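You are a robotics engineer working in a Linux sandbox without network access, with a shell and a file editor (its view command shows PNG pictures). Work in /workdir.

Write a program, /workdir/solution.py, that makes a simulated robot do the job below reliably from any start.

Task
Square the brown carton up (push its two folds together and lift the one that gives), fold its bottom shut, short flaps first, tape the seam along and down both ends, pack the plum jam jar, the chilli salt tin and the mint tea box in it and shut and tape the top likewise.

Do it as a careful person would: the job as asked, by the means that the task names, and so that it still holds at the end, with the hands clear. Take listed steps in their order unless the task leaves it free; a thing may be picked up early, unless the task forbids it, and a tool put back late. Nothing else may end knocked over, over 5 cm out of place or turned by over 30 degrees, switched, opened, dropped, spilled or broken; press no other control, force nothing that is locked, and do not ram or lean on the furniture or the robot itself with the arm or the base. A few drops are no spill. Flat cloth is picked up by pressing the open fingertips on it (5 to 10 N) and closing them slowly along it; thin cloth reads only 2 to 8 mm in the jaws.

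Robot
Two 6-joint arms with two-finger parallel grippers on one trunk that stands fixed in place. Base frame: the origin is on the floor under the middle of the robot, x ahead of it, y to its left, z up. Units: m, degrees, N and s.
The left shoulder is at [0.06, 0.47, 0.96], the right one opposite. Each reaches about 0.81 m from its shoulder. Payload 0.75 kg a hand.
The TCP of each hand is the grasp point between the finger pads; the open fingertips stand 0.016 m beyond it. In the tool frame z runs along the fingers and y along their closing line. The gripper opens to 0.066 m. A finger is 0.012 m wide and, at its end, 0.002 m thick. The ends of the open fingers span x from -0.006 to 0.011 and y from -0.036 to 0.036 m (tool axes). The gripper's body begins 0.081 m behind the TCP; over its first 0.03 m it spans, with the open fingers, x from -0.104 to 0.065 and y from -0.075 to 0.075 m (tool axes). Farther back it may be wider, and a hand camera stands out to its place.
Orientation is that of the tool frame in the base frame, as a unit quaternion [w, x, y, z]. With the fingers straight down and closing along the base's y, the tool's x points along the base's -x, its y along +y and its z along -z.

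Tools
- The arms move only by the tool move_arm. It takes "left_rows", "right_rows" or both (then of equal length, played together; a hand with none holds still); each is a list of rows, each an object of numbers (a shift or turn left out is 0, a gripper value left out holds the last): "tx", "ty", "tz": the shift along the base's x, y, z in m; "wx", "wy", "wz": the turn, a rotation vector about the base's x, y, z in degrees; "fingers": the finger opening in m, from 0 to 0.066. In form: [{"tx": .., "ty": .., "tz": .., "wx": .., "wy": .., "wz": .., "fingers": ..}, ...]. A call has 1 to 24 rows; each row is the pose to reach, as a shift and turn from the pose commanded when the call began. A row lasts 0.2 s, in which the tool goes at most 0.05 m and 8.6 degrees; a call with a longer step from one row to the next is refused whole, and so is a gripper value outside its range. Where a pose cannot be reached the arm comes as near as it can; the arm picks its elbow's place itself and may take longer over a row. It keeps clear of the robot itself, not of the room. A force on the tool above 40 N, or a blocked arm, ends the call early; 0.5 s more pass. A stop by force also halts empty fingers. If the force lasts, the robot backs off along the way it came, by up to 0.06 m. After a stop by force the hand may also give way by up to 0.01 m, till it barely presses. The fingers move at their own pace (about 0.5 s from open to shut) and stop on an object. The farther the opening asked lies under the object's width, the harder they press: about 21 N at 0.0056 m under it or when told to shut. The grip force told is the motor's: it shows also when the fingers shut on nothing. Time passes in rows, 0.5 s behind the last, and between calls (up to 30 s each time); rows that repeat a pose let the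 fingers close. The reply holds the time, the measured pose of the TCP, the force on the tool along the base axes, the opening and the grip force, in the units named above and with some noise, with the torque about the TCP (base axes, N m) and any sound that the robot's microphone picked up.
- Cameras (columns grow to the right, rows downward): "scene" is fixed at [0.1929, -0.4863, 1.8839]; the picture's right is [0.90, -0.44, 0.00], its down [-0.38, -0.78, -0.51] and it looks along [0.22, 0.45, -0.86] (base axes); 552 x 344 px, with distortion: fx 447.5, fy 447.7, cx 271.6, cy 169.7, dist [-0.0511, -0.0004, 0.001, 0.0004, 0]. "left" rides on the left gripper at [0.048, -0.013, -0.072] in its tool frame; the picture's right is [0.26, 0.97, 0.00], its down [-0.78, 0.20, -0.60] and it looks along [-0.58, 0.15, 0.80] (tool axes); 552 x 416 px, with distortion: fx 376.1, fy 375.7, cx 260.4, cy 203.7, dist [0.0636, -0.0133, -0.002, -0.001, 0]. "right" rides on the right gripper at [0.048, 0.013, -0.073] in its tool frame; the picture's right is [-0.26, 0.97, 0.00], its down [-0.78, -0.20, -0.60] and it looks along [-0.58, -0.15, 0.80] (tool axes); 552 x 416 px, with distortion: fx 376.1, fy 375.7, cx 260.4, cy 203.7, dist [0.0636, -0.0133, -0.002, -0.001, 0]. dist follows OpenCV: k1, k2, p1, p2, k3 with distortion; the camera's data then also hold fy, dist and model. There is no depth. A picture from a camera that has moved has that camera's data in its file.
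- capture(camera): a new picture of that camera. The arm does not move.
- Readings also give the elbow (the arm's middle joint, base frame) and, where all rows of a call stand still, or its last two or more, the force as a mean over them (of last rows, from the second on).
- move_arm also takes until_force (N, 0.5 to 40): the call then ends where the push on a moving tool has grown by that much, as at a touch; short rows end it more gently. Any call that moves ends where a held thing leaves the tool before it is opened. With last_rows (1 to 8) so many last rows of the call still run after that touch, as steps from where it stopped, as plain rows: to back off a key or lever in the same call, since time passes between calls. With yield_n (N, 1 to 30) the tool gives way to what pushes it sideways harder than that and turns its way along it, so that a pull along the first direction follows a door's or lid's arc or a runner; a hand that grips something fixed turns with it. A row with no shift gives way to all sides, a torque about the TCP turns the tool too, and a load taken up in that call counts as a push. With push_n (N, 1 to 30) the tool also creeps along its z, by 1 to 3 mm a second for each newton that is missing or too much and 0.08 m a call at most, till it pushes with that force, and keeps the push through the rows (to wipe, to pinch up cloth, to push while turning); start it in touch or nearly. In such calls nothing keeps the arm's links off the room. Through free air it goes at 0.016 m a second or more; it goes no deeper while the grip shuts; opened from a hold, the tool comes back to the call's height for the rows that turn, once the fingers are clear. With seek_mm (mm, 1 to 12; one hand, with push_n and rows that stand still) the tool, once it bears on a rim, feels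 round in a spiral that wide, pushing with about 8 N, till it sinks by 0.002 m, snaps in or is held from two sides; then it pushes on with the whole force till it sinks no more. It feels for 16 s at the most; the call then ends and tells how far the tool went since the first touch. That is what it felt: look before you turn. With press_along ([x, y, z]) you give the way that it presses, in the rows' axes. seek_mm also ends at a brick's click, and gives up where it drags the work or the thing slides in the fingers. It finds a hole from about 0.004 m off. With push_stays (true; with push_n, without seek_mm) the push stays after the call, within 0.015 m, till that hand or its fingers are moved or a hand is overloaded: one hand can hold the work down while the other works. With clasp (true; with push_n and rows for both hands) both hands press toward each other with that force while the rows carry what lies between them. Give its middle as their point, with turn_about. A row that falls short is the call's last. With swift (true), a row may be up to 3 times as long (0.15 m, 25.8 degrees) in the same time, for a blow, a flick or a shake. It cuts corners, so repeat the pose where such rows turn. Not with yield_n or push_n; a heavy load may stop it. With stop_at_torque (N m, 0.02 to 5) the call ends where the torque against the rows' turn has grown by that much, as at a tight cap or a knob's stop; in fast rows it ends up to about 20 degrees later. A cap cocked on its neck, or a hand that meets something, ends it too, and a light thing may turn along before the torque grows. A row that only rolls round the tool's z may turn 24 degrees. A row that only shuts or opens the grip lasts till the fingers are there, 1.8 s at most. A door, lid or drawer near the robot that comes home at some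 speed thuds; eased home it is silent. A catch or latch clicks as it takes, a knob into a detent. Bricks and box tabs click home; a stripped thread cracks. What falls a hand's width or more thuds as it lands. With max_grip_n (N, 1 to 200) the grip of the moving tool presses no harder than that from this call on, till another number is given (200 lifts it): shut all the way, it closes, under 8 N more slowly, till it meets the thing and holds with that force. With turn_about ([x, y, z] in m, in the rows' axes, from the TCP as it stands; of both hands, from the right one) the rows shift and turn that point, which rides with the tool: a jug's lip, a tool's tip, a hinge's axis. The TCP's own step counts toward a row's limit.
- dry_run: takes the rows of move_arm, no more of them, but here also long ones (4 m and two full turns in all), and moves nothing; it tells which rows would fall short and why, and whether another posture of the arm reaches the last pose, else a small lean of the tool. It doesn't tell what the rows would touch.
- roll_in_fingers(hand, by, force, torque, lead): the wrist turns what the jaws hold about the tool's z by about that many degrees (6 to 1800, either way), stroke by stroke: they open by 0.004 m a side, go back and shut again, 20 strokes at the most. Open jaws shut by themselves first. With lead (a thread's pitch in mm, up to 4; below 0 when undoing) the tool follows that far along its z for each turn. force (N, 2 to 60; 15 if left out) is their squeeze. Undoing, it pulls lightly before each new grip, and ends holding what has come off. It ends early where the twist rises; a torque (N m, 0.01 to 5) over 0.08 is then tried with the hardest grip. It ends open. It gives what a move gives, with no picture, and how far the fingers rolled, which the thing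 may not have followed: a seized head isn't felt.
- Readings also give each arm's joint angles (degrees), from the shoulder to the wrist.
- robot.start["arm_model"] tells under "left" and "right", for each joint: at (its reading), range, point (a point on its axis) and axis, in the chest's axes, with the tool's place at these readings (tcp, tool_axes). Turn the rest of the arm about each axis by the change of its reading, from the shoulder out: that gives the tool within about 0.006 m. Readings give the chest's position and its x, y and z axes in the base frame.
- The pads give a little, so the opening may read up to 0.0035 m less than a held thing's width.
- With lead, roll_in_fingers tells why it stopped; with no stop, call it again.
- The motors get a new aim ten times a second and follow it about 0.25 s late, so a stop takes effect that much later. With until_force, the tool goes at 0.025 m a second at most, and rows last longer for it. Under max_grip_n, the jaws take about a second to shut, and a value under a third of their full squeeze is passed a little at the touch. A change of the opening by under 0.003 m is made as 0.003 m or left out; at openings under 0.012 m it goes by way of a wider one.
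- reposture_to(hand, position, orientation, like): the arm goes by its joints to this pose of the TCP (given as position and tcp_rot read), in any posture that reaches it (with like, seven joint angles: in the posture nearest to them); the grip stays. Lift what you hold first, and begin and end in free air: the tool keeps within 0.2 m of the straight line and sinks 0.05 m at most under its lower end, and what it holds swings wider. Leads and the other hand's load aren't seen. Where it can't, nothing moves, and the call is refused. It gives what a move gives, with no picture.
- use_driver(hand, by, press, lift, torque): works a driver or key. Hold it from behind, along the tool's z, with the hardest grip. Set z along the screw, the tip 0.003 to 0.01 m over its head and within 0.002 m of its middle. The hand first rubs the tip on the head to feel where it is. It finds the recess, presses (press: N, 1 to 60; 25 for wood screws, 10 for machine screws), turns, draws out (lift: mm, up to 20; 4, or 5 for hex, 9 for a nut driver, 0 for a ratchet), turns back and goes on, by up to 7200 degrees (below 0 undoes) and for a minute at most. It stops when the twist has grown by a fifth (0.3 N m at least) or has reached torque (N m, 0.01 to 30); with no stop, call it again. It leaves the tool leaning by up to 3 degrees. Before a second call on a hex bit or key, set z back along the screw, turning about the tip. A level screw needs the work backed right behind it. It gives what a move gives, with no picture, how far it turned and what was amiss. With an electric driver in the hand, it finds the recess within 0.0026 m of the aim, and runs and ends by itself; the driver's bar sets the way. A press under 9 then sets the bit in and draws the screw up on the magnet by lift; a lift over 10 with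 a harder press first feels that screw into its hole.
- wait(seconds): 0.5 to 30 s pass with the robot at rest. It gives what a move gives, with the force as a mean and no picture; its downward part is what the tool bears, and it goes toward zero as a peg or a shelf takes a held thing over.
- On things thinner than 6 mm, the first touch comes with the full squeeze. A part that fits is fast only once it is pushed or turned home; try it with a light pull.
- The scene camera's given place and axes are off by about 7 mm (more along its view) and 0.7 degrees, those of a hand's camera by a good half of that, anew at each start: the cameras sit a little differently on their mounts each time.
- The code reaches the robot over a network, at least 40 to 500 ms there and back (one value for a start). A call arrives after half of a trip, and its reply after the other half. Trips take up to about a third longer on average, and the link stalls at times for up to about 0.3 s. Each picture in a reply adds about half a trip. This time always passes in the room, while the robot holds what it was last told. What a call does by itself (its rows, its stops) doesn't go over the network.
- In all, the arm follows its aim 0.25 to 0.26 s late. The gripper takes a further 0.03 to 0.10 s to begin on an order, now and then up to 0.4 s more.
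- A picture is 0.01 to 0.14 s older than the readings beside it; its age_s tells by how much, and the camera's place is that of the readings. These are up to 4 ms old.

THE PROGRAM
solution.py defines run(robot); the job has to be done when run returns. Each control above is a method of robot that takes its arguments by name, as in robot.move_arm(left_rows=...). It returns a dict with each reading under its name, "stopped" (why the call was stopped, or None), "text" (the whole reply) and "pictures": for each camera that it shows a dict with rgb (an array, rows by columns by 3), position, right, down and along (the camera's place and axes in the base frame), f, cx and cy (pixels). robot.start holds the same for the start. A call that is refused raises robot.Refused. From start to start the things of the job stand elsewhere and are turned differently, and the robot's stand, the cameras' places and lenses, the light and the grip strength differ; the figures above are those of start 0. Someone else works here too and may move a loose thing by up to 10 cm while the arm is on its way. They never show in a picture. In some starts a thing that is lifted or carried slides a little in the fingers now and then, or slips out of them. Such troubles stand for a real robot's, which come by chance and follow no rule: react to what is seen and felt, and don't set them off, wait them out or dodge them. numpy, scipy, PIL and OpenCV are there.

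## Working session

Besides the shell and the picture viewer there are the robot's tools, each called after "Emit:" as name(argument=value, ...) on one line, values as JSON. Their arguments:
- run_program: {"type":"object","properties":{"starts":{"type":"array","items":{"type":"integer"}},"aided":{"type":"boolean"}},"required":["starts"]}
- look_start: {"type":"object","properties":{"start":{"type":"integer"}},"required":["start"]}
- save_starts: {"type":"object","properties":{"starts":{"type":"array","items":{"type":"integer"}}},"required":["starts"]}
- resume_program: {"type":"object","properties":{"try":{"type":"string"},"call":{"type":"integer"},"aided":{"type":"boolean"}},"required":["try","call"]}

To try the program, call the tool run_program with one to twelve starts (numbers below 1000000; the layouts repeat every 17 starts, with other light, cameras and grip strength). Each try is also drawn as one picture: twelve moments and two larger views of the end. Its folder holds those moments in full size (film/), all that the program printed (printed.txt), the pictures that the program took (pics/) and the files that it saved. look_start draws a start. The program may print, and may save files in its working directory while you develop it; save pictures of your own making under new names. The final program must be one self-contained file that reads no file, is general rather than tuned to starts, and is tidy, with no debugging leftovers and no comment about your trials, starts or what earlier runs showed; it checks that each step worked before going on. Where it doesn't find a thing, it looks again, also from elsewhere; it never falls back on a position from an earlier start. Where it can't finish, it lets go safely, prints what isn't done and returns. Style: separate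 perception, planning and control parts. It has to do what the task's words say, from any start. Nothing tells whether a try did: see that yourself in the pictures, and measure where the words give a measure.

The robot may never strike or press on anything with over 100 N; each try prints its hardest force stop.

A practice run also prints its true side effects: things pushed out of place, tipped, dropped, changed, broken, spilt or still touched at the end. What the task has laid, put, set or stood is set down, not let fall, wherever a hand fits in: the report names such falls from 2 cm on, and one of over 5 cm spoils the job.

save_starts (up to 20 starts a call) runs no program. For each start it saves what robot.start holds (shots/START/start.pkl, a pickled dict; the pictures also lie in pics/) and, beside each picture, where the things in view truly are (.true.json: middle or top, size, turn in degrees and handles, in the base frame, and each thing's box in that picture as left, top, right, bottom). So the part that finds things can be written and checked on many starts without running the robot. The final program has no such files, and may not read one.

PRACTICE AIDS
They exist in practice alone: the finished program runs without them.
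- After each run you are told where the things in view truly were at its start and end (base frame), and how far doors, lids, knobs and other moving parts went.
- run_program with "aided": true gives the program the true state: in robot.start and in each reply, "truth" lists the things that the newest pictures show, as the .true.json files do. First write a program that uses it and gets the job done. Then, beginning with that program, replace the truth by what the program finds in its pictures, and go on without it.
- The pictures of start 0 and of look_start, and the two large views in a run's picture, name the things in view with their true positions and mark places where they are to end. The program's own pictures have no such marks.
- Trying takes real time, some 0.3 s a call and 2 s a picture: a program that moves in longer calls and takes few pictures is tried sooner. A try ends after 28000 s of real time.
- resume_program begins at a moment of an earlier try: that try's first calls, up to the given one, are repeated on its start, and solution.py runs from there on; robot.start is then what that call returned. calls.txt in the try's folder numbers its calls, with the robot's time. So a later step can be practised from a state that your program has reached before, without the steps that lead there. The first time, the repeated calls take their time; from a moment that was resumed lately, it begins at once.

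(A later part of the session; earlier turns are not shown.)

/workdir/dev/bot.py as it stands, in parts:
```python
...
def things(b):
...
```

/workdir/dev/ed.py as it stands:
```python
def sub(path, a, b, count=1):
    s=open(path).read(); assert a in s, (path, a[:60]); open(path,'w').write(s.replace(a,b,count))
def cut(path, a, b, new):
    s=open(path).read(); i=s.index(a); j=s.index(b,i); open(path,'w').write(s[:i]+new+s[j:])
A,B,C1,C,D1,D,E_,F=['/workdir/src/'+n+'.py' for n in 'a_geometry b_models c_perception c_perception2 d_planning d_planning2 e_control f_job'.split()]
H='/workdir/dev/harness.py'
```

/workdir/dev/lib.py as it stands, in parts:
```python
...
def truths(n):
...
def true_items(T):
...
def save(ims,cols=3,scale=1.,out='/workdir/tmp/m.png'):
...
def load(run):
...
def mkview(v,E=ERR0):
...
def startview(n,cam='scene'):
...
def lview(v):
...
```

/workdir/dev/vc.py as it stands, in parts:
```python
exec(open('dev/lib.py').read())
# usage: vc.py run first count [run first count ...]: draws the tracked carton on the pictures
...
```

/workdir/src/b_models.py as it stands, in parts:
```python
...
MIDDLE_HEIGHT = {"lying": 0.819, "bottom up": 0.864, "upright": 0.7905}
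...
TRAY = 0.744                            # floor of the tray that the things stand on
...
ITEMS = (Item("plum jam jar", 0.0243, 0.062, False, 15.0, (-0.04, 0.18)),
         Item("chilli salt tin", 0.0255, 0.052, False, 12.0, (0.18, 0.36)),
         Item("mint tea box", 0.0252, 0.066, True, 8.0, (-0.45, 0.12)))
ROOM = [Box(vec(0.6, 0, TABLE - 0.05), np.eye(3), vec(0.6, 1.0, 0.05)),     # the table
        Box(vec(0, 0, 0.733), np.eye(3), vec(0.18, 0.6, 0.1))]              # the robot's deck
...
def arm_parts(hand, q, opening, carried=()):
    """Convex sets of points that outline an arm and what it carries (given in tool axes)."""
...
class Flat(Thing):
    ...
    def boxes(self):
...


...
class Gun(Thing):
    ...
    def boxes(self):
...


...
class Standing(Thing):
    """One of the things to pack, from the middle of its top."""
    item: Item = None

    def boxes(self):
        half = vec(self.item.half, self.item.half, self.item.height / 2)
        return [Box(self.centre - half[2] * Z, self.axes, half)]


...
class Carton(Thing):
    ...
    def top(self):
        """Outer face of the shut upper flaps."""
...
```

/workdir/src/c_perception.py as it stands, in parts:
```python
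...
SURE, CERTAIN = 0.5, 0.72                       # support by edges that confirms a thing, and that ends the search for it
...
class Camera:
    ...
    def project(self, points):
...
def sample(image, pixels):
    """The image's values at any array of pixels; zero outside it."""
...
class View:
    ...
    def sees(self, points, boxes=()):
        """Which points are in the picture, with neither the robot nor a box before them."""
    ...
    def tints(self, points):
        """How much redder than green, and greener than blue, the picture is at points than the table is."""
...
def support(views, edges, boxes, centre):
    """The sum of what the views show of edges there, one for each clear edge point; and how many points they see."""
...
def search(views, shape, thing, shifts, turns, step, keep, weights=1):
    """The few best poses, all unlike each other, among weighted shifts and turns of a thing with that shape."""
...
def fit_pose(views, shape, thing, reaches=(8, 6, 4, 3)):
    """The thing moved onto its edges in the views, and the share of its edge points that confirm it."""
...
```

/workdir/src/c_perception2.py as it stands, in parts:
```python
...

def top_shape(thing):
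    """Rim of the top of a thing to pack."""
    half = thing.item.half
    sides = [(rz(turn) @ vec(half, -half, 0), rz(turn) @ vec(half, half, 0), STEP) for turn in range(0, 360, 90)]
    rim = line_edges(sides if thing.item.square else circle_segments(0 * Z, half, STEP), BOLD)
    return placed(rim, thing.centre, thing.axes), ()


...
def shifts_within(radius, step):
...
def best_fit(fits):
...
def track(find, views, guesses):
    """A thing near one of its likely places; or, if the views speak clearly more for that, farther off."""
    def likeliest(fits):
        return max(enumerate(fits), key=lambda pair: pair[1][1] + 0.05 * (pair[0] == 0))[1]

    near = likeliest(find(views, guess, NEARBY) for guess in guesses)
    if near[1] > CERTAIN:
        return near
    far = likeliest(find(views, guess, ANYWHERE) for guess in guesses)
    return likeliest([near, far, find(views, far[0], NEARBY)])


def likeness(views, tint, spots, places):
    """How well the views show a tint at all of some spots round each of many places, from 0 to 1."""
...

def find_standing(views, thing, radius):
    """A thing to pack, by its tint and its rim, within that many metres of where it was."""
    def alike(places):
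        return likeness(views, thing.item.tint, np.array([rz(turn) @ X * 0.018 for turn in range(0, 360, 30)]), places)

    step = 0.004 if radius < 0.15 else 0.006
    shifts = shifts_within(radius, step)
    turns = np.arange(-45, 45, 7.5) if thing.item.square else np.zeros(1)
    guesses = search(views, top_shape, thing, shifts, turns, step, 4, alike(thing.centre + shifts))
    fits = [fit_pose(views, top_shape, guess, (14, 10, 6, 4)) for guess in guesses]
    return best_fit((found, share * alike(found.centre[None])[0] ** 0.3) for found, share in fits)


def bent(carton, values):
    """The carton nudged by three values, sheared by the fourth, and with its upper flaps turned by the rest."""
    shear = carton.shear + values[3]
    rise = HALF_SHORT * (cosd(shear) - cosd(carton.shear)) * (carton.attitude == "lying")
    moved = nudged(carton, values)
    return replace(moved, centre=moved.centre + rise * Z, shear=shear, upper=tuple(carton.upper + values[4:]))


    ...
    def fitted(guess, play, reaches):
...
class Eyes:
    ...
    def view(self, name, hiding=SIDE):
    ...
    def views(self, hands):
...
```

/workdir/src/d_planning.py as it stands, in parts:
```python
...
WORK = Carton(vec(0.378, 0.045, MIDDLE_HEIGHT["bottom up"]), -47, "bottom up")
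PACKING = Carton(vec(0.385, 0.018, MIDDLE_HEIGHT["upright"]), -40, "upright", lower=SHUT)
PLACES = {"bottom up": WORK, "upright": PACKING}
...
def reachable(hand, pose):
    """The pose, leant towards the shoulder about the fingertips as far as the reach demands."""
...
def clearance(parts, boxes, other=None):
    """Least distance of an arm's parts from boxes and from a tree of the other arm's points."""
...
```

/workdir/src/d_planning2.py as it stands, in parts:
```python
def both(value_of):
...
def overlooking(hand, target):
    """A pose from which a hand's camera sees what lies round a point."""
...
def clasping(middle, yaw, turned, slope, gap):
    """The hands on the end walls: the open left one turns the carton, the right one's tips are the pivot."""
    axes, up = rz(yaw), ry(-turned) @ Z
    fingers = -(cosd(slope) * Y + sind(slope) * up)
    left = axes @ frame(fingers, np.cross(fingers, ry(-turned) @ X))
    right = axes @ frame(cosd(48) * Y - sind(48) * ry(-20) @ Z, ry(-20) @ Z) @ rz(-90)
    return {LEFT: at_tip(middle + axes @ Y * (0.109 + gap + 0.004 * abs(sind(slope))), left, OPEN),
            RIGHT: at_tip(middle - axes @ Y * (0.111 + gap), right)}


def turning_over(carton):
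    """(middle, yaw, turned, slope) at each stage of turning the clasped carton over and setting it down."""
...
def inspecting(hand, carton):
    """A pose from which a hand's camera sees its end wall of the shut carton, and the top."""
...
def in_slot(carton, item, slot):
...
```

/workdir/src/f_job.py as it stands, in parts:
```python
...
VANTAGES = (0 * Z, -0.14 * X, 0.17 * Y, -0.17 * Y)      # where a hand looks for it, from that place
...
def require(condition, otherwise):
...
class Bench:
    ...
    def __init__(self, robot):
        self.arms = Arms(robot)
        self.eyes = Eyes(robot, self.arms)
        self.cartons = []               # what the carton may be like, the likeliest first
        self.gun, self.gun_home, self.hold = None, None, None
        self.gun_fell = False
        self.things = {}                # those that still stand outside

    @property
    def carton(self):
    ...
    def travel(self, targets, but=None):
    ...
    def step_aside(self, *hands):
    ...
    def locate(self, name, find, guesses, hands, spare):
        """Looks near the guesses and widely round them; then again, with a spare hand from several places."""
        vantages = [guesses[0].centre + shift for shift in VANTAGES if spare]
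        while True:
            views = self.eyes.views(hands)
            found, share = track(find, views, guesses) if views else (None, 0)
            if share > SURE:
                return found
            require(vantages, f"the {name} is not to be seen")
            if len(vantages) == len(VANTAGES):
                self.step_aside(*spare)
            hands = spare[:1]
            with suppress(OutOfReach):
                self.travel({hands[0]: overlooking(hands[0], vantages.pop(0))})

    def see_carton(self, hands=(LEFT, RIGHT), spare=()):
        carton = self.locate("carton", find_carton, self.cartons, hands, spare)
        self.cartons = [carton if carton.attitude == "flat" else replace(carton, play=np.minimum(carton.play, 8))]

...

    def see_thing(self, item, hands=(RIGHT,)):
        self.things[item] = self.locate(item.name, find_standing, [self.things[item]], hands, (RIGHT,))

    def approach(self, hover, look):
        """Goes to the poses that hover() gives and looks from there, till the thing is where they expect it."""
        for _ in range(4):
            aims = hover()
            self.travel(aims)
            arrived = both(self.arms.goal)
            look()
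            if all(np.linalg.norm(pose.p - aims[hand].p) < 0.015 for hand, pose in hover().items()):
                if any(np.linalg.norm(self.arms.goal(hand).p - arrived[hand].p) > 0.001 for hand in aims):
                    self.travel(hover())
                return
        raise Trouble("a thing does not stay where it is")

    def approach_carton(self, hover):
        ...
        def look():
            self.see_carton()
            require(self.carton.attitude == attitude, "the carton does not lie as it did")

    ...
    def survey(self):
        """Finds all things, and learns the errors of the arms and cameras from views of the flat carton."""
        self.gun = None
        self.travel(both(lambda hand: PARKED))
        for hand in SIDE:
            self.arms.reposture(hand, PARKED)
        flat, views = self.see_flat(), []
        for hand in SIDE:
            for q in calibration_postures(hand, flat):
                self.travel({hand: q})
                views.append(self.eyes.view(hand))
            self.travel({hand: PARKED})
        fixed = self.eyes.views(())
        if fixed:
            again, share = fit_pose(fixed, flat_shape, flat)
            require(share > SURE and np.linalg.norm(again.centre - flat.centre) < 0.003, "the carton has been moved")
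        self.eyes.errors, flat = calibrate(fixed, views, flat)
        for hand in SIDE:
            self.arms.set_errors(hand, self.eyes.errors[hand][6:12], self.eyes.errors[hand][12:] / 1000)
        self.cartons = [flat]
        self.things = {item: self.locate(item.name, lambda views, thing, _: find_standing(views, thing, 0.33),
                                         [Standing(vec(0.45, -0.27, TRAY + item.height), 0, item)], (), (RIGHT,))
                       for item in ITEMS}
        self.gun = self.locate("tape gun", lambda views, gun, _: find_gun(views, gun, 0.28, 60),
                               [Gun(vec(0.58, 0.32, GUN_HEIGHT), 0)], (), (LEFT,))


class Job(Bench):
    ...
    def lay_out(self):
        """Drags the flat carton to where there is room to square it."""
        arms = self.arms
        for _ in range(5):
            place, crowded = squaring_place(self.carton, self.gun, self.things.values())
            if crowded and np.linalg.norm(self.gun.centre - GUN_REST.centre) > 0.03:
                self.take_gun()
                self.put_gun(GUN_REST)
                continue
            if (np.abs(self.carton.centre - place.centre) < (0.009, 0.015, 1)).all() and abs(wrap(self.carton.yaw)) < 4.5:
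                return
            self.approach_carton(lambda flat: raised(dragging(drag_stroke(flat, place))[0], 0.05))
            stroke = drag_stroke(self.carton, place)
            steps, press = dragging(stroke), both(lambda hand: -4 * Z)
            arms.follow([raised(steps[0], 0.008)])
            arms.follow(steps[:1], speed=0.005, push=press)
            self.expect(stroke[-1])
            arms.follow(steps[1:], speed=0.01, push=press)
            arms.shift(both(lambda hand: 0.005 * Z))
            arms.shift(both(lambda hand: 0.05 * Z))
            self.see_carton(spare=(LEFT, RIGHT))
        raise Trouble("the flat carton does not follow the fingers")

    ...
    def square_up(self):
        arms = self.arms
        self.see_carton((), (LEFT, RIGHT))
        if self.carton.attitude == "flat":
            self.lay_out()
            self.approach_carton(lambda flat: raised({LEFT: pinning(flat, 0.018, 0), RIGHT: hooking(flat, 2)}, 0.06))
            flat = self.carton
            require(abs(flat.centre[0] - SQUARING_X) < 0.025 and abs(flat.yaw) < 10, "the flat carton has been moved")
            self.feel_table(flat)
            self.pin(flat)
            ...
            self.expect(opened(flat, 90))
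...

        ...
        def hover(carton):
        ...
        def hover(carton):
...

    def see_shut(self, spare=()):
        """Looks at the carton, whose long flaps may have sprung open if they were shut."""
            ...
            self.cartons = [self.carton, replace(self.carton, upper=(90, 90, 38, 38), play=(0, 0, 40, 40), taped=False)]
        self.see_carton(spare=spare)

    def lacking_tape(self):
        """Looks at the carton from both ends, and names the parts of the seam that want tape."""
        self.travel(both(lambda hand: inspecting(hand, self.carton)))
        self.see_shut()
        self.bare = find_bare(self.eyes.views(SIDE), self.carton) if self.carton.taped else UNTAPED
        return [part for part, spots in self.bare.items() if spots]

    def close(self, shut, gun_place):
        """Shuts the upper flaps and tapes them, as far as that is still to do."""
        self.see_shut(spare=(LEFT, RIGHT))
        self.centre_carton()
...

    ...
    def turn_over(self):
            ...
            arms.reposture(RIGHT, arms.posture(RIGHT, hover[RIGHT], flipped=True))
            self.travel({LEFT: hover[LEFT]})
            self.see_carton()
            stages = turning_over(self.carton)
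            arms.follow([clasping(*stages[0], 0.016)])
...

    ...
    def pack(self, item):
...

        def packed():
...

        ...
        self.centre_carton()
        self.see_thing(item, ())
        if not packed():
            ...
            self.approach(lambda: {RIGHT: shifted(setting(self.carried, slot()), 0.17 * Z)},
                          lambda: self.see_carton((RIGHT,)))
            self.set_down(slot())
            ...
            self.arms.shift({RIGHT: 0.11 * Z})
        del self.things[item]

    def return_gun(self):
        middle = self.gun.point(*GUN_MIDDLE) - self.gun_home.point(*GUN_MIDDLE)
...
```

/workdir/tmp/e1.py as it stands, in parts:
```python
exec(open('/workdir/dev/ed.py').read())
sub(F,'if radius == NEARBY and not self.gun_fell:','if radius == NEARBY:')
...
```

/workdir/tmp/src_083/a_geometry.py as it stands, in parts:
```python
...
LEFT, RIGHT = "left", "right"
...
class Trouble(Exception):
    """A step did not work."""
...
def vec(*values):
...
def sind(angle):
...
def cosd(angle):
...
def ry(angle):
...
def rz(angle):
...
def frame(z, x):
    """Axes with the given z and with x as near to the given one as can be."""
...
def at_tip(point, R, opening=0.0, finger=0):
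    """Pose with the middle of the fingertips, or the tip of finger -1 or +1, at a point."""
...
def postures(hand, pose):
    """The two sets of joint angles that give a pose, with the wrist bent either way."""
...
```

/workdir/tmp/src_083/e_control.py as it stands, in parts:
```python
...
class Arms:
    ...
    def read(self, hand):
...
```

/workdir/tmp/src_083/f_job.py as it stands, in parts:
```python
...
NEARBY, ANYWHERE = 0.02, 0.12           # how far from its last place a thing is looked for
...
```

```bash
cd /workdir && cat > /tmp/a.py <<'E'
exec(open('dev/lib.py').read())
def right(middle,yaw,gap,roll,side,pitch=48):
    axes=rz(yaw); R=axes @ frame(cosd(pitch) * Y - sind(pitch) * ry(-side) @ Z, ry(-side) @ Z) @ rz(roll)
    return at_tip(middle - axes @ Y * (0.111 + gap), R)
stg=turning_over(WORK); m,y=stg[-1][:2]
seq=[(stg[0][0]+.13*Z,stg[0][1],.04),(*stg[0][:2],.016)]+[(*s[:2],.001) for s in stg]+[(m,y,.012),(m+.065*Z,y,.025),(m+.17*Z,y,.05)]
up=replace(PACKING,upper=(0,0,0,0))
for pitch,side,roll in product((48,),(20,26,12),(-135,-120,-105,-90,-75,-60,-45)):
    Q=np.array([postures(RIGHT,reachable(RIGHT,right(*s,roll,side,pitch)))[1] for s in seq])
    deck=np.array([[clearance([p],ROOM) for p in arm_parts(RIGHT,q,0)[:7]] for q in Q]).min(0)
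    cart=clearance(arm_parts(RIGHT,Q[-4],0)[2:],up.boxes())
    print(pitch,side,roll,'room',np.round(deck*1000),'carton',round(cart*1000),'margin',round(min(map(joint_margin,Q))),'q5',np.round(np.abs(Q[:,4]).min()),'q6',np.round([Q[:,5].min(),Q[:,5].max()]))
E
OMP_NUM_THREADS=1 python /tmp/a.py
```

```text
48 20 -135 room [ 46.  52.  50.   7. 138.  29.  45.] carton 16 margin 42 q5 17.0 q6 [-84. -31.]
48 20 -120 room [ 50.  49.  47.   8. 135.  27.  40.] carton 9 margin 42 q5 17.0 q6 [-69. -16.]
48 20 -105 room [ 53.  44.  30.   3. 124.  26.  34.] carton 10 margin 42 q5 17.0 q6 [-54.  -1.]
48 20 -90 room [ 58.  41.  15.   5. 109.  28.  32.] carton 9 margin 42 q5 17.0 q6 [-39.  14.]
48 20 -75 room [64. 40.  4. 10. 92. 33. 32.] carton 13 margin 42 q5 17.0 q6 [-24.  29.]
48 20 -60 room [65. 43. -2. 21. 74. 42. 36.] carton 16 margin 42 q5 17.0 q6 [-9. 44.]
48 20 -45 room [64. 48. -2. 36. 56. 52. 43.] carton 10 margin 42 q5 17.0 q6 [ 6. 59.]
48 26 -135 room [ 39.  47.  38.   1. 130.  21.  36.] carton 22 margin 43 q5 23.0 q6 [-82. -36.]
48 26 -120 room [ 45.  45.  44.   4. 130.  21.  35.] carton 9 margin 43 q5 23.0 q6 [-67. -21.]
48 26 -105 room [ 47.  41.  27.   1. 119.  19.  29.] carton 9 margin 43 q5 23.0 q6 [-52.  -6.]
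48 26 -90 room [ 51.  37.  14.  -3. 105.  21.  25.] carton 8 margin 43 q5 23.0 q6 [-37.   9.]
48 26 -75 room [57. 36.  2.  4. 88. 25. 25.] carton 9 margin 43 q5 23.0 q6 [-22.  24.]
48 26 -60 room [63. 37. -6. 11. 70. 33. 28.] carton 16 margin 43 q5 23.0 q6 [-7. 39.]
48 26 -45 room [65. 41. -7. 26. 52. 43. 34.] carton 10 margin 43 q5 23.0 q6 [ 8. 54.]
48 12 -135 room [ 55.  58.  63.  18. 149.  39.  54.] carton 15 margin 33 q5 9.0 q6 [-94. -21.]
48 12 -120 room [ 58.  54.  49.  13. 141.  35.  47.] carton 13 margin 33 q5 9.0 q6 [-79.  -6.]
48 12 -105 room [ 62.  50.  33.  10. 129.  35.  42.] carton 13 margin 33 q5 9.0 q6 [-64.   9.]
48 12 -90 room [ 64.  47.  18.  12. 113.  38.  40.] carton 13 margin 33 q5 9.0 q6 [-49.  24.]
48 12 -75 room [65. 48.  7. 20. 96. 44. 42.] carton 17 margin 33 q5 9.0 q6 [-34.  39.]
48 12 -60 room [65. 51.  5. 33. 78. 54. 47.] carton 16 margin 33 q5 9.0 q6 [-19.  54.]
48 12 -45 room [64. 57.  6. 49. 59. 63. 52.] carton 10 margin 33 q5 9.0 q6 [-4. 69.]
```

```bash
cd /workdir && cat > /tmp/a.py <<'E'
exec(open('dev/lib.py').read())
def right(middle,yaw,gap,roll,side,pitch=48):
    axes=rz(yaw); R=axes @ frame(cosd(pitch) * Y - sind(pitch) * ry(-side) @ Z, ry(-side) @ Z) @ rz(roll)
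    return at_tip(middle - axes @ Y * (0.111 + gap), R)
stg=turning_over(WORK); m,y=stg[-1][:2]
seq=[(stg[0][0]+.13*Z,stg[0][1],.04),(*stg[0][:2],.016)]+[(*s[:2],.001) for s in stg]+[(m,y,.012),(m+.065*Z,y,.025),(m+.17*Z,y,.05)]
up=replace(PACKING,upper=(0,0,0,0)); out=[]
for pitch,side,roll in product((44,48,52,56),(0,6,12,16,20),range(-150,-29,15)):
    Q=np.array([postures(RIGHT,reachable(RIGHT,right(*s,roll,side,pitch)))[1] for s in seq])
    deck=np.array([clearance(arm_parts(RIGHT,q,0)[:7],ROOM) for q in Q])
    P=np.vstack(arm_parts(RIGHT,Q[-4],0)[2:7]); plane=-((P-up.centre)@up.axes[:,1]).max()-.109
    cart=clearance(arm_parts(RIGHT,Q[-4],0)[2:],up.boxes())
    out.append((pitch,side,roll,deck.min()*1000,deck.argmin(),cart*1000,plane*1000,min(map(joint_margin,Q)),np.abs(Q[:,4]).min(),np.abs(np.diff(Q[1:-1,3])).max()))
out=np.array(out); o=out[(out[:,5]>8)]; print(np.round(o[np.argsort(-o[:,3])][:22])); print(np.round(out[(out[:,0]==48)&(out[:,1]==20)&(out[:,2]==-90)]))
E
OMP_NUM_THREADS=1 python /tmp/a.py; sed -n 113,116p src/d_planning2.py
```

```text
[[  56.    0. -135.   38.   15.    9.  -18.   -2.    7.  315.]
 [  56.    0.  -90.   35.   15.    9.   -9.   -2.    7.  315.]
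 [  56.    0. -150.   34.   15.   10.  -30.   -2.    7.  315.]
 [  52.    0. -135.   33.   15.   13.   -8.   -0.    7.  293.]
 [  56.    0. -120.   32.   15.    9.   -9.   -2.    7.  315.]
 [  56.    0. -105.   31.   15.   10.  -11.   -2.    7.  315.]
 [  52.    0.  -90.   30.   15.   13.   -1.    3.    7.  293.]
 [  52.    6. -135.   28.   15.    9.   -8.    1.    6.   46.]
 [  52.    0. -150.   28.   15.   17.  -19.   -7.    7.  293.]
 [  48.    0. -135.   28.   15.   18.    3.   -9.    4.  249.]
 [  52.    0. -120.   27.   15.   13.   -0.    3.    7.  293.]
 [  56.    0.  -75.   27.   15.   10.  -11.   -2.    7.  315.]
 [  56.    6. -150.   26.   15.    9.  -30.   -0.   13.   34.]
 [  52.    0. -105.   26.   15.   13.   -3.    3.    7.  293.]
 [  48.    0.  -90.   24.   15.   19.    8.    2.    4.  249.]
 [  52.    6.  -90.   24.   15.   12.   -1.    1.    6.   46.]
 [  48.    0. -150.   24.   15.   24.   -7.  -10.    4.  249.]
 [  48.    6. -135.   23.   15.   16.    3.    6.    3.   91.]
 [  44.    0. -135.   23.   15.   25.   14.   12.    4.  152.]
 [  52.    6. -120.   23.   15.   10.   -0.    1.    6.   46.]
 [  56.    6.  -75.   22.   15.   10.  -11.   -0.   13.   34.]
 [  52.    6. -150.   22.   15.   17.  -19.    1.    6.   46.]]
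[[ 48.  20. -90.   5.  15.   9.   8.  42.  17.  20.]]
def strayed(carton):
    """Whether the standing carton is too far from its work place for the hands to reach all round it."""
    place = PLACES[carton.attitude]
    return np.linalg.norm((carton.centre - place.centre)[:2]) > 0.028 or abs(wrap(carton.yaw - place.yaw)) > 9
```

```bash
cd /workdir && cat dev/mk.sh; cp src/d_planning.py /tmp/d_planning.py; for v in "0.385, 0.018, MIDDLE_HEIGHT[\"upright\"]), -36" "0.394, 0.022, MIDDLE_HEIGHT[\"upright\"]), -38"; do python - "$v" <<'E'
import sys
exec(open('dev/ed.py').read())
sub(D1,'0.385, 0.018, MIDDLE_HEIGHT["upright"]), -40',sys.argv[1])
E
dev/mk.sh dev ""; echo $v; (timeout 280 python dev/m1.py 9 2>&1 | tail -1 & timeout 280 python dev/m1.py 3 2>&1 | tail -1; wait); cp /tmp/d_planning.py src/d_planning.py; done
```

```text
#!/bin/bash
# mk.sh final | mk.sh dev [extra python text]
cd /workdir; cat src/[a-f]_*.py > solution.py
if [ "$1" = dev ]; then cat dev/harness.py >> solution.py; echo "$2" >> solution.py; fi
python -c "compile(open('solution.py').read(),'s','exec')"
0.385, 0.018, MIDDLE_HEIGHT["upright"]), -36
3 t [5] calls 1 cpu 0 {}
9 t [4, 63, 91, 231, 270, 303, 323, 343, 364, 513, 513, 517] calls 266 cpu 14 {'take_gun/t:cartonr': -2, 'grip_handle:gunl': -1, 'take_gun:cartonr': -2, 'take_gun:backl': 6, 'lay:hands': 1, 'tape_near_end:hands': 3, 'tape_seam:hands': 9, 'release_handle:gunl': 10, 'turn_over:deckr': 11, 'set_down:cartonr': -2, 'shut_top:hands': 11, 'put_gun:backl': 7}
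0.394, 0.022, MIDDLE_HEIGHT["upright"]), -38
3 t [5] calls 1 cpu 0 {}
9 t [4, 63, 91, 231, 270, 303, 323, 344, 365, 514, 514, 519] calls 266 cpu 14 {'take_gun/t:cartonr': -1, 'grip_handle:gunl': -1, 'take_gun:cartonr': -1, 'take_gun:backl': 6, 'lay:hands': 2, 'tape_near_end:hands': 5, 'tape_seam:hands': 9, 'release_handle:gunl': 10, 'turn_over:jointl': 10, 'set_down:cartonr': -2, 'shut_top:hands': 11, 'put_gun:backl': 7}
```

```bash
cd /workdir && cat > /tmp/e.py <<'E'
exec(open('dev/ed.py').read())
sub(D1,'0.385, 0.018, MIDDLE_HEIGHT["upright"]), -40','0.394, 0.022, MIDDLE_HEIGHT["upright"]), -38')
sub(D,"ry(-20) @ Z, ry(-20) @ Z) @ rz(-90)","ry(-18) @ Z, ry(-18) @ Z) @ rz(-90)")
sub(B,"    item: Item = None\n","    item: Item = None\n    warmth: float = 0.0                 # how much redder than blue its top has looked\n")
cut(C,"def find_standing(","def bent(",'''def find_standing(views, thing, radius, others):
    """A thing to pack, by its rim and the tints of its kind: within so many metres of where it was, and not another."""
    def alike(places):
        tinted = [likeness(views, item.tint, LID_SPOTS, places) for item in ITEMS if item.square == thing.item.square]
        free = [np.linalg.norm((places - other.centre)[:, :2], axis=1) > 0.035 for other in others]
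        return np.minimum(np.max(tinted, 0) + 0.08, 1) * np.all(free, 0)

    step = 0.004 if radius < 0.15 else 0.006
    shifts = shifts_within(radius, step)
    turns = np.arange(-45, 45, 7.5) if thing.item.square else np.zeros(1)
    guesses = search(views, top_shape, thing, shifts, turns, step, 4, alike(thing.centre + shifts))
    fits = [fit_pose(views, top_shape, guess, (14, 10, 6, 4)) for guess in guesses]
    found, share = best_fit((found, share * alike(found.centre[None])[0] ** 0.3) for found, share in fits)
    spots = found.centre + LID_SPOTS
    warmth = np.concatenate([view.tints(spots[view.sees(spots)]).sum(1) for view in views if view.sees(spots).any()] or [[0]])
    return replace(found, warmth=np.median(warmth)), share


''')
sub(C,"def top_shape(thing):","LID_SPOTS = np.array([rz(turn) @ X * 0.018 for turn in range(0, 360, 30)])\n\n\ndef top_shape(thing):")
sub(F,"        self.things = {}                # those that still stand outside\n","        self.things = {}                # those that still stand outside\n        self.packed = {}                # the slots of the others\n")
cut(F,"    def see_thing(","    def approach(",'''    def see_thing(self, item, hands=(RIGHT,), widest=0.0):
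        others = [thing for thing in self.things.values() if thing.item != item]
        others += [in_slot(self.carton, *packed) for packed in self.packed.items()]

        def find(views, thing, radius):
            return find_standing(views, thing, radius if radius == NEARBY else max(radius, widest), others)

        self.things[item] = self.locate(item.name, find, [self.things[item]], hands, (RIGHT,))

    def see_things(self):
        """Finds the things to pack. Of the two round ones, the tin is the one with the warmer top."""
        self.things = {}
        for item in ITEMS:
            self.things[item] = Standing(vec(0.45, -0.27, TRAY + item.height), 0, item)
            self.see_thing(item, (), 0.33)
        jar, tin = ITEMS[:2]
        if self.things[jar].warmth > self.things[tin].warmth:
            self.things.update({item: Standing(vec(*self.things[other].centre[:2], TRAY + item.height), 0, item)
                                for item, other in ((jar, tin), (tin, jar))})
            self.see_thing(jar, ())
            self.see_thing(tin, ())

''')
cut(F,"        self.things = {item: self.locate(","        self.gun = self.locate(\"tape gun\", lambda","        self.see_things()\n")
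sub(F,"        del self.things[item]\n","        del self.things[item]\n        self.packed[item] = self.slots[item]\n")
sub(F,"""            self.see_carton()
            require(self.carton.attitude == attitude""","""            self.see_carton(spare=(LEFT, RIGHT))
            require(self.carton.attitude == attitude""")
sub(F,"lambda: self.see_carton((RIGHT,)))","lambda: self.see_carton((RIGHT,), (LEFT,)))")
E
python /tmp/e.py; grep -n "see_carton()\|see_carton((LEFT,))\|see_shut()" src/f_job.py; sed -n 1,40p dev/m1.py | cut -c1-200
```

```text
455:        self.see_carton((LEFT,))
576:        self.see_shut()
621:            self.see_carton()
exec(open('/workdir/dev/lib.py').read()); exec(open('/workdir/dev/mock2.py').read())
import inspect, traceback
def stack(): return [f.function for f in inspect.stack(0)]
class Mock3(Mock):
    def __init__(s,n): super().__init__(n); s.held={h:0 for h in SIDE}; s.worst={}; s.job=None; s.calls=0
    def move_arm(s,**k):
        st=stack(); name=next((f for f in st[1:] if hasattr(Job,f) and f not in('travel','roll','approach','approach_carton','step_aside','__init__')),'?')+('/t' if 'travel' in st else '')
        if 'max_grip_n' in k:
            if 'take_gun' in st: s.held[LEFT]=.021
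            elif 'pick' in st: s.held[RIGHT]=.05
        n=len(k.get('left_rows') or k.get('right_rows')); assert n<=24
        o=dict(s.cmd)
        for i in range(n):
            for h in SIDE:
                if not k.get(h+'_rows'): continue
                r=k[h+'_rows'][i]
                c=Pose(o[h].p+vec(r['tx'],r['ty'],r['tz']),from_rotvec([r['wx'],r['wy'],r['wz']])@o[h].R,0); assert 0<=r['fingers']<=.066
                assert np.linalg.norm(c.p-s.cmd[h].p)<.05 and np.linalg.norm(to_rotvec(c.R@s.cmd[h].R.T))<8.6
                s.cmd[h]=c; q=nearest_posture(h,c,s.q[h])
                if r['fingers']>s.held[h]: s.held[h]=0
                s.w[h]=max(r['fingers'],s.held[h])
                if np.abs(q-s.q[h]).max()>20: print('  jump',name,h,s.q[h].round(),q.round())
                s.q[h]=q
            s.check(name)
        s.calls+=1
        r=s.rep(.2*n+.6); r['text']='heard: rip rip snap'; return r
    def check(s,name):
        j=s.job; P={h:np.concatenate(arm_parts(h,s.q[h]-sag(h,s.q[h]),s.w[h],j.arms.arm[h].load.parts)) for h in SIDE}
        d={'hands':cKDTree(P[LEFT]).query(P[RIGHT],distance_upper_bound=.05)[0].min()}
        for h in SIDE:
            d['deck'+h[0]]=box_distance(P[h],ROOM[1]).min(); d['back'+h[0]]=box_distance(P[h],leaflet_zone()).min(); d['joint'+h[0]]=joint_margin(s.q[h])/400
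            if j.gun is not None:
                if not j.hold and 'gun' not in name: d['gun'+h[0]]=clearance([P[h]],j.gun.boxes())
                if j.things and name[:4] not in ('pack','pick','set_'): d['things'+h[0]]=clearance([P[h]],[b for t in j.things.values() for b in t.boxes()])
                if 'gun' in name or name[:4] in ('pack','pick','set_') or 'check' in name: d['carton'+h[0]]=clearance([P[h]],j.carton.boxes())
        for k,v in d.items():
            if v<s.worst.get((name,k),.012): s.worst[name,k]=v
class MJob(Job):
    def survey(s):
        T=truths(s.n); s.travel(both(lambda h:PARKED)); s.cartons=[true_flat(T)]; s.gun=true_gun(T); ti=true_items(T); s.things={i:ti[i.name] for i in ITEMS}
```

```bash
cd /workdir && cat > /tmp/e.py <<'E'
exec(open('dev/ed.py').read())
sub(F,"        self.see_carton((LEFT,))\n","        self.see_carton((LEFT,), (LEFT,))\n")
sub(F,"""        self.travel(both(lambda hand: inspecting(hand, self.carton)))
        self.see_shut()
""","""        self.approach(lambda: both(lambda hand: inspecting(hand, self.carton)), self.see_shut)
""")
sub(F,"    def see_shut(self, spare=()):","    def see_shut(self):")
sub(F,"        self.see_carton(spare=spare)\n","        self.see_carton()\n")
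sub(F,"self.see_shut(spare=(LEFT, RIGHT))","self.see_shut()")
sub(F,"""            self.travel({LEFT: hover[LEFT]})
            self.see_carton()
""","""            self.approach(lambda: {LEFT: hover[LEFT]}, lambda: self.see_carton(spare=(LEFT,)))
            require(np.linalg.norm((self.carton.centre - middle)[:2]) < 0.015, "the carton has been moved")
""")
s=open(F).read().replace("self.see_carton(spare=(LEFT, RIGHT))","self.see_carton()").replace("self.see_carton((), (LEFT, RIGHT))","self.see_carton(())").replace("def see_carton(self, hands=(LEFT, RIGHT), spare=()):","def see_carton(self, hands=(LEFT, RIGHT), spare=(LEFT, RIGHT)):"); open(F,'w').write(s)
E
python /tmp/e.py; cat > dev/items.py <<'E'
exec(open('/workdir/dev/lib.py').read())
from multiprocessing import Pool
cv2.setNumThreads(1)
class J(Bench):
    def __init__(s,w): s.w=w; s.packed={}; s.shares=[]
    def locate(s,name,find,guesses,hands,spare):
        f,sh=track(find,[s.w],guesses); s.shares.append(round(float(sh),2)); return f
def work(d):
    if d.startswith('shots'): n=int(d.split('/')[1]); w=startview(n); I=true_items(truths(n))
    else:
        L=load(d.split('/')[-1]); I={}; w=mkview(L[0])
        for v in L[:100][::-1]: I.update(true_items(v['T']))
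    j=J(w); j.see_things(); out=[]
    for (it,f),sh in zip(j.things.items(),j.shares):
        t=I.get(it.name)
        if t is None: continue
        e=np.linalg.norm((f.centre-t.centre)[:2]); vis=w.sees(t.centre+LID_SPOTS).mean()
        out.append((e>.035 and sh>SURE,sh<=SURE,vis))
        if (e>.035 and sh>SURE) or (sh<=SURE and vis>.9): print(d,it.name,j.shares,'err',round(e*1000),'vis',round(vis,1),flush=True)
    return out
with Pool(2) as p: R=np.array(sum(p.map(work,sorted(glob.glob('shots/*'))+sorted(glob.glob('runs/08[348]_start*'))),[]),float)
print(len(R),'wrong',R[:,0].sum(),'unsure',R[:,1].sum(),'hidden',(R[:,2]<.9).sum())
E
OMP_NUM_THREADS=1 python dev/items.py
```

```text
shots/202 chilli salt tin [0.93, 0.64, 0.32] err 222 vis 0.0
shots/1 plum jam jar [1.0, 0.35, 0.4, 0.43, 0.97] err 134 vis 1.0
shots/10 plum jam jar [0.86, 0.43, 0.32, 0.5, 0.95] err 46 vis 1.0
shots/204 plum jam jar [0.66, 0.35, 0.83, 0.3, 0.6] err 137 vis 0.0
shots/206 plum jam jar [0.52, 0.64, 0.67, 0.57, 0.61] err 51 vis 0.5
shots/206 chilli salt tin [0.52, 0.64, 0.67, 0.57, 0.61] err 384 vis 0.0
shots/210 chilli salt tin [0.86, 0.57, 0.75] err 353 vis 0.0
shots/184 plum jam jar [0.65, 0.66, 0.92, 0.72, 0.64] err 76 vis 0.4
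shots/184 chilli salt tin [0.65, 0.66, 0.92, 0.72, 0.64] err 104 vis 1.0
shots/2 chilli salt tin [1.0, 0.66, 0.39] err 352 vis 0.0
shots/214 plum jam jar [0.9, 0.49, 0.34, 0.55, 0.85] err 508 vis 0.6
shots/230 plum jam jar [0.88, 0.34, 0.83, 0.4, 0.88] err 225 vis 0.0
shots/230 chilli salt tin [0.88, 0.34, 0.83, 0.4, 0.88] err 3 vis 1.0
shots/218 plum jam jar [0.75, 0.56, 0.86, 0.53, 0.79] err 233 vis 0.0
shots/219 plum jam jar [0.88, 0.81, 0.79, 0.91, 0.75] err 42 vis 1.0
shots/234 chilli salt tin [0.68, 0.55, 0.85] err 263 vis 0.0
shots/236 plum jam jar [0.51, 0.48, 1.0] err 207 vis 0.0
shots/223 plum jam jar [1.0, 0.54, 0.67, 0.49, 1.0] err 445 vis 0.0
shots/240 plum jam jar [0.51, 0.43, 0.37, 0.48, 0.48] err 479 vis 0.0
shots/227 plum jam jar [0.83, 0.59, 0.75, 0.64, 0.83] err 353 vis 0.0
shots/228 chilli salt tin [0.96, 0.53, 0.77] err 420 vis 0.0
shots/228 mint tea box [0.96, 0.53, 0.77] err 45 vis 0.1
shots/229 plum jam jar [0.94, 0.43, 1.0, 0.37, 0.94] err 183 vis 0.0
shots/229 chilli salt tin [0.94, 0.43, 1.0, 0.37, 0.94] err 8 vis 1.0
shots/5 plum jam jar [0.99, 0.53, 1.0] err 82 vis 0.0
shots/5 chilli salt tin [0.99, 0.53, 1.0] err 295 vis 1.0
shots/6 plum jam jar [0.52, 0.49, 0.96, 0.56, 0.57] err 343 vis 0.0
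shots/8 plum jam jar [0.88, 0.49, 0.79, 0.42, 0.94] err 116 vis 0.0
shots/8 chilli salt tin [0.88, 0.49, 0.79, 0.42, 0.94] err 12 vis 1.0
shots/257 plum jam jar [0.64, 0.37, 0.83] err 51 vis 0.1
runs/088_start171 mint tea box [1.0, 0.84, 0.5] err 11 vis 1.0
321 wrong 27.0 unsure 39.0 hidden 96
```

```bash
cd /workdir && cat > /tmp/a.py <<'E'
exec(open('/workdir/dev/lib.py').read())
from multiprocessing import Pool
cv2.setNumThreads(1)
def feats(V,f,s):
    t,n=support(V,*top_shape(f),f.centre); 
    al=np.max([likeness(V,i.tint,LID_SPOTS,f.centre[None])[0] for i in ITEMS if i.square==f.item.square])
    inner=np.array([rz(a)@X*r for a in range(0,360,45) for r in (.006,.012,.018)])
    sd=np.mean([sample(w.log,w.camera.project(f.centre+inner)).std(0).mean() for w in V])
    return s,t/max(n,.5*len(top_shape(f)[0].points)),al,sd
def work(d):
    L=load(d.split('/')[-1]); I={}; w=mkview(L[0]); out=[]
    for v in L[:100][::-1]: I.update(true_items(v['T']))
    for it in ITEMS:
        if it.name not in I: continue
        t=I[it.name]
        f,s=find_standing([w],t,.03,[])
        if w.sees(t.centre+LID_SPOTS).all(): out.append((1,it.square,*feats([w],f,s)))
        f,s=find_standing([w],Standing(vec(.45,-.27,TRAY+it.height),0,it),.33,[replace(o,centre=o.centre+rz(a)@X*.02) for o in I.values() for a in (0,90,180,270)])
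        out.append((0,it.square,*feats([w],f,s)))
    for i,v in enumerate(L):
        if 'pack' in v['where'] and v['camera']=='right':
            w=lview(v)
            for t in true_items(v['T']).values():
                if t.centre[2]<.82 and w.sees(t.centre+LID_SPOTS).all() and np.linalg.norm(t.centre-w.camera.position)<.3:
                    f,s=find_standing([w],t,.02,[]); out.append((2+(t.centre[1]>-.1),t.item.square,*feats([w],f,s)))
    return out
with Pool(2) as p: R=np.array(sum(p.map(work,sorted(glob.glob('runs/08[348]_start*'))),[]),float)
pickle.dump(R,open('/tmp/R.pkl','wb'))
for sq in (0,1):
  for k,name in enumerate(('false','scene','hand out','hand in')):
    r=R[(R[:,0]==k)&(R[:,1]==sq)]; print(sq,name,len(r),*np.percentile(r[:,2:],(0,10,50,90,100),axis=0).T.round(2))
E
OMP_NUM_THREADS=1 python /tmp/a.py
```

```text
0 false 60 [0.23 0.31 0.45 0.6  0.74] [-0.03  0.16  0.25  0.45  0.74] [0.32 0.38 0.5  0.59 0.66] [0.02 0.03 0.11 0.21 0.71]
0 scene 60 [0.59 0.79 0.91 0.97 1.  ] [0.44 0.73 0.93 1.15 1.25] [0.51 0.78 0.94 0.98 0.99] [0.01 0.02 0.04 0.14 0.18]
0 hand out 69 [0.49 0.63 0.92 1.   1.  ] [0.8  0.92 1.11 1.29 1.42] [0.16 0.64 0.84 0.96 0.99] [0.01 0.03 0.05 0.3  0.35]
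0 hand in 90 [0.   0.14 0.83 0.93 0.98] [-0.03  0.13  1.21  1.36  1.54] [0.   0.18 0.59 0.79 0.96] [0.   0.03 0.09 0.3  0.4 ]
1 false 30 [0.   0.17 0.31 0.58 0.61] [0.03 0.08 0.32 0.51 0.64] [0.   0.03 0.22 0.68 0.93] [0.04 0.06 0.18 0.29 0.57]
1 scene 28 [0.46 0.65 0.83 1.   1.  ] [0.37 0.53 0.73 0.89 0.99] [0.91 0.92 0.96 0.99 1.  ] [0.01 0.01 0.01 0.02 0.03]
1 hand out 42 [0.71 0.74 1.   1.   1.  ] [0.96 1.13 1.36 1.46 1.52] [0.88 0.95 0.97 1.   1.  ] [0.01 0.01 0.02 0.04 0.13]
1 hand in 22 [0.79 0.85 1.   1.   1.  ] [0.93 1.09 1.64 1.76 1.79] [0.43 0.75 0.93 0.97 0.98] [0.03 0.03 0.04 0.08 0.09]
```

```bash
cd /workdir && cat > /tmp/e.py <<'E'
exec(open('dev/ed.py').read())
cut(F,"        vantages = [guesses[0].centre + shift","    def see_carton(",'''        found, share = track(find, self.eyes.views(hands), guesses)
        expected = any(np.linalg.norm(found.centre - guess.centre) < 2 * NEARBY for guess in guesses)
        if share > (SURE if hands or expected else CERTAIN):
            return found
        self.step_aside(*spare)
        for vantage in [found.centre] * int(share > SURE) + [guesses[0].centre + shift for shift in VANTAGES]:
            with suppress(OutOfReach):
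                self.travel({spare[0]: overlooking(spare[0], vantage)})
            found, share = track(find, self.eyes.views(spare[:1]), guesses)
            if share > SURE:
                return found
        raise Trouble(f"the {name} is not to be seen")

''')
sub(C,"    near = likeliest(find","    if not views:\n        return guesses[0], 0.0\n    near = likeliest(find")
cut(C,"    step = 0.004 if radius < 0.15","    spots = found.centre",'''    def fitted(guess):
        found, share = fit_pose(views, top_shape, guess, (14, 10, 6, 4))
        total, count = support(views, *top_shape(found), found.centre)
        return found, (share + min(total / max(count, 24), 1)) / 2 * alike(found.centre[None])[0] ** 0.3

    step = 0.004 if radius < 0.15 else 0.006
    shifts = shifts_within(radius, step)
    turns = np.arange(-45, 45, 7.5) if thing.item.square else np.zeros(1)
    found, share = best_fit(map(fitted, search(views, top_shape, thing, shifts, turns, step, 4, alike(thing.centre + shifts))))
''')
sub(F,"    def see_thing(self, item, hands=(RIGHT,), widest=0.0):","    def see_thing(self, item, hands=(RIGHT,)):")
sub(F,"radius if radius == NEARBY else max(radius, widest), others)","radius if radius == NEARBY else 0.33, others)")
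sub(F,"self.see_thing(item, (), 0.33)","self.see_thing(item, ())")
sub('dev/items.py',"sorted(glob.glob('shots/*'))+","")
E
python /tmp/e.py; OMP_NUM_THREADS=1 python dev/items.py; python - <<'E'
exec(open('/workdir/dev/lib.py').read())
print([len(top_shape(Standing(0*Z,0,i))[0].points) for i in ITEMS])
E
sed -n 134,141p src/c_perception.py
```

```text
runs/084_start184 chilli salt tin [0.73, 0.48, 0.77] err 31 vis 1.0
runs/088_start184 chilli salt tin [0.73, 0.48, 0.77] err 31 vis 1.0
90 wrong 0.0 unsure 2.0 hidden 2
[32, 32, 24]
        count = max(2, round(np.linalg.norm(run) / 0.008))
        rows += [(start + run * (index + 0.5) / count, unit(run), kind, contrast) for index in range(count)]
    return Edges(*map(np.array, zip(*rows)))


def circle_segments(centre, radius, kind, count=16):
    corners = [vec(*centre) + rz(360 * index / count) @ X * radius * 1.012 for index in range(count + 1)]
    return [(start, end, kind) for start, end in zip(corners, corners[1:])]
```

```bash
cd /workdir && grep -n "find_bare" runs/088_start171/dev.txt; awk '/close_bottom\/close\/tape_seam pic/{f=1} f{print; n++} n>34{exit}' runs/088_start171/dev.txt | cut -c1-150 | grep -v "^>" ; cat > /tmp/a.py <<'E'
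exec(open('dev/lib.py').read())
ims=[]
for run in ('088_start171','084_start175','084_start182'):
    L=load(run); D=open(f'runs/{run}/dev.txt').read().split('\n')
    k=next(i for i,l in enumerate(D) if 'tape is lacking' in l); l=[l for l in D[:k] if '= carton pics' in l][-1]; i=int(l.split()[3][:-2])+3
    print(run,i,[l for l in D[:k] if 'find_bare' in l][-1])
    ims+=[L[i+j]['picture']['rgb'][::-1,::-1] for j in (1,2)]
save(ims[::2]+ims[1::2],3)
E
python /tmp/a.py
```

```text
246:  = find_bare {'near end': 0, 'far end': 1, 'near half': 0, 'far half': 1}
260:  = find_bare {'near end': 0, 'far end': 1, 'near half': 0, 'far half': 1}
352:  = find_bare {'near end': 0, 'far end': 0, 'near half': 0, 'far half': 0}
598:  = find_bare {'near end': 0, 'far end': 0, 'near half': 0, 'far half': 0}
   214 tape_seam shift n6 R lack[3 -2 -0] w0.0 roller [0 -78 12] TRUE [9 -80 11] lean 1 tilt 95 t6 -0.08 push[0 0 -9]  
   215 tape_seam move n5 R lack[-2 1 0] w0.0 roller [1 -78 12] TRUE [9 -80 11] lean 1 tilt 95 t6 -0.00 push[0 0 -9] | [383 45 864] -48.4 bot 2 [92 93 
  = find_roller [5 -4 0] 0.75
  = find_seam 3.4 1.0 0.17
   217 tape_seam move n1 R lack[2 -1 -2] w0.0 roller [1 -77 12] TRUE [7 -78 11] lean 1 tilt 95 t6 -0.06 push[0 0 -9]  
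   218 lay roll n1 L lack[5 1 -1] w21.8 roller [-3 -73 12] TRUE [5 -73 12] lean 0 tilt 95 t6 -0.04 push[0 0 -9]  
   219 lay roll n18 L lack[3 3 -1] w21.8 roller [0 -4 12] TRUE [7 -6 11] lean 10 tilt 94 t6 0.04 push[0 0 -9] | [383 45 864] -48.4 bot 2 [92 93 90 90]
   220 lay roll n1 L lack[3 3 -1] w21.8 roller [0 -4 12] TRUE [9 -4 11] lean 10 tilt 94 t6 0.01 push[0 0 -9]  
   221 lay roll n21 L lack[2 4 1] w21.8 roller [-0 72 10] TRUE [6 65 12] lean 25 tilt 94 t6 0.24 push[0 0 -9]  !rip, rip, rip
   222 lay roll n6 L lack[2 4 3] w22.0 roller [-0 86 9] TRUE [7 75 11] lean 31 tilt 94 t6 0.33 push[0 0 -9]  !rip
   223 tape_seam move n4 R lack[0 -3 -5] w0.0 roller [-0 86 8] TRUE [8 77 11] lean 31 tilt 94 t6 0.28 push[0 0 -9]  
   224 tape_seam move n6 R lack[1 -3 -0] w0.0 roller [-0 87 8] TRUE [8 77 11] lean 31 tilt 94 t6 0.32 push[0 0 -9]  
   225 tape_far_end roll n7 L lack[1 3 6] w22.4 roller [-2 101 5] TRUE [8 87 12] lean 39 tilt 94 t6 0.30 push[0 0 -10]  
   226 tape_far_end roll n6 L lack[0 2 3] w22.2 roller [-2 114 6] TRUE [9 103 12] lean 45 tilt 94 t6 -0.01 push[0 0 -5]  
   227 tape_far_end roll n15 L lack[2 1 -1] w21.8 roller [-1 126 -8] TRUE [9 124 -8] lean 57 tilt 93 t6 -0.15 push[0 0 -1]  
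   228 tape_far_end roll n3 L lack[4 7 -2] w23.2 roller [1 111 -4] TRUE [16 121 -21] lean 55 tilt 94 t6 -0.53 push[0 -8 0]  
   229 lay roll n1 L lack[3 7 -0] w23.2 roller [1 111 -7] TRUE [16 121 -24] lean 55 tilt 94 t6 -0.57 push[0 -8 0]  
   230 lay roll n6 L lack[3 8 -4] w23.2 roller [1 111 -37] TRUE [16 120 -52] lean 55 tilt 94 t6 -0.48 push[0 -8 0]  
   231 lay roll n4 L lack[1 6 3] w23.2 roller [7 117 -15] TRUE [19 129 -32] lean 53 tilt 94 t6 -0.24 push[-0 -0 -3]  
   232 lay roll n4 L lack[5 12 1] w23.6 roller [8 107 -9] TRUE [19 121 -29] lean 54 tilt 95 t6 -0.73 push[0 -10 0] | [382 45 864] -48.2 bot 2 [92 93 9
   233 lay roll n6 L lack[6 13 -4] w24.2 roller [9 104 -36] TRUE [14 120 -56] lean 54 tilt 97 t6 -0.56 push[0 -10 0]  
   234 lay roll n4 L lack[-1 -2 9] w24.0 roller [-10 123 -20] TRUE [-4 139 -40] lean 53 tilt 97 t6 -0.16 push[-0 -0 -3] | [382 45 864] -48.4 bot 2 [92
   235 lay roll n4 L lack[7 12 4] w24.4 roller [-9 104 -10] TRUE [-5 120 -32] lean 54 tilt 97 t6 -0.65 push[0 -10 0] | [382 44 864] -48.4 bot 2 [92 93
   236 lay roll n6 L lack[7 12 -5] w24.4 roller [-7 104 -35] TRUE [-3 119 -57] lean 54 tilt 97 t6 -0.51 push[0 -10 0]  !rip
   237 tape_far_end roll n9 L lack[3 7 3] w24.4 roller [1 100 -43] TRUE [-1 121 -61] lean 42 tilt 98 t6 -0.26 push[0 -4 -0]  
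   238 tape_far_end roll n5 L lack[3 5 1] w24.4 roller [1 102 -42] TRUE [-2 125 -58] lean 35 tilt 98 t6 -0.27 push[-0 -4 -0]  
   239 tape_far_end roll n4 L lack[-0 2 -2] w24.4 roller [2 106 -41] TRUE [-1 128 -54] lean 29 tilt 97 t6 -0.37 push[-0 -4 -0]  
   240 tape_far_end roll n4 L lack[-1 0 -4] w24.4 roller [2 108 -41] TRUE [-1 134 -52] lean 23 tilt 98 t6 -0.44 push[-0 -4 -0]  
   241 tape_far_end roll n4 L lack[-4 -3 -7] w24.4 roller [4 114 -40] TRUE [-2 140 -47] lean 16 tilt 97 t6 -0.43 push[-0 -4 -0]  
088_start171 77   = find_bare {'near end': 0, 'far end': 1, 'near half': 0, 'far half': 1}
084_start175 71   = find_bare {'near end': 0, 'far end': 2, 'near half': 0, 'far half': 0}
084_start182 131   = find_bare {'near end': 0, 'far end': 1, 'near half': 0, 'far half': 0}
```

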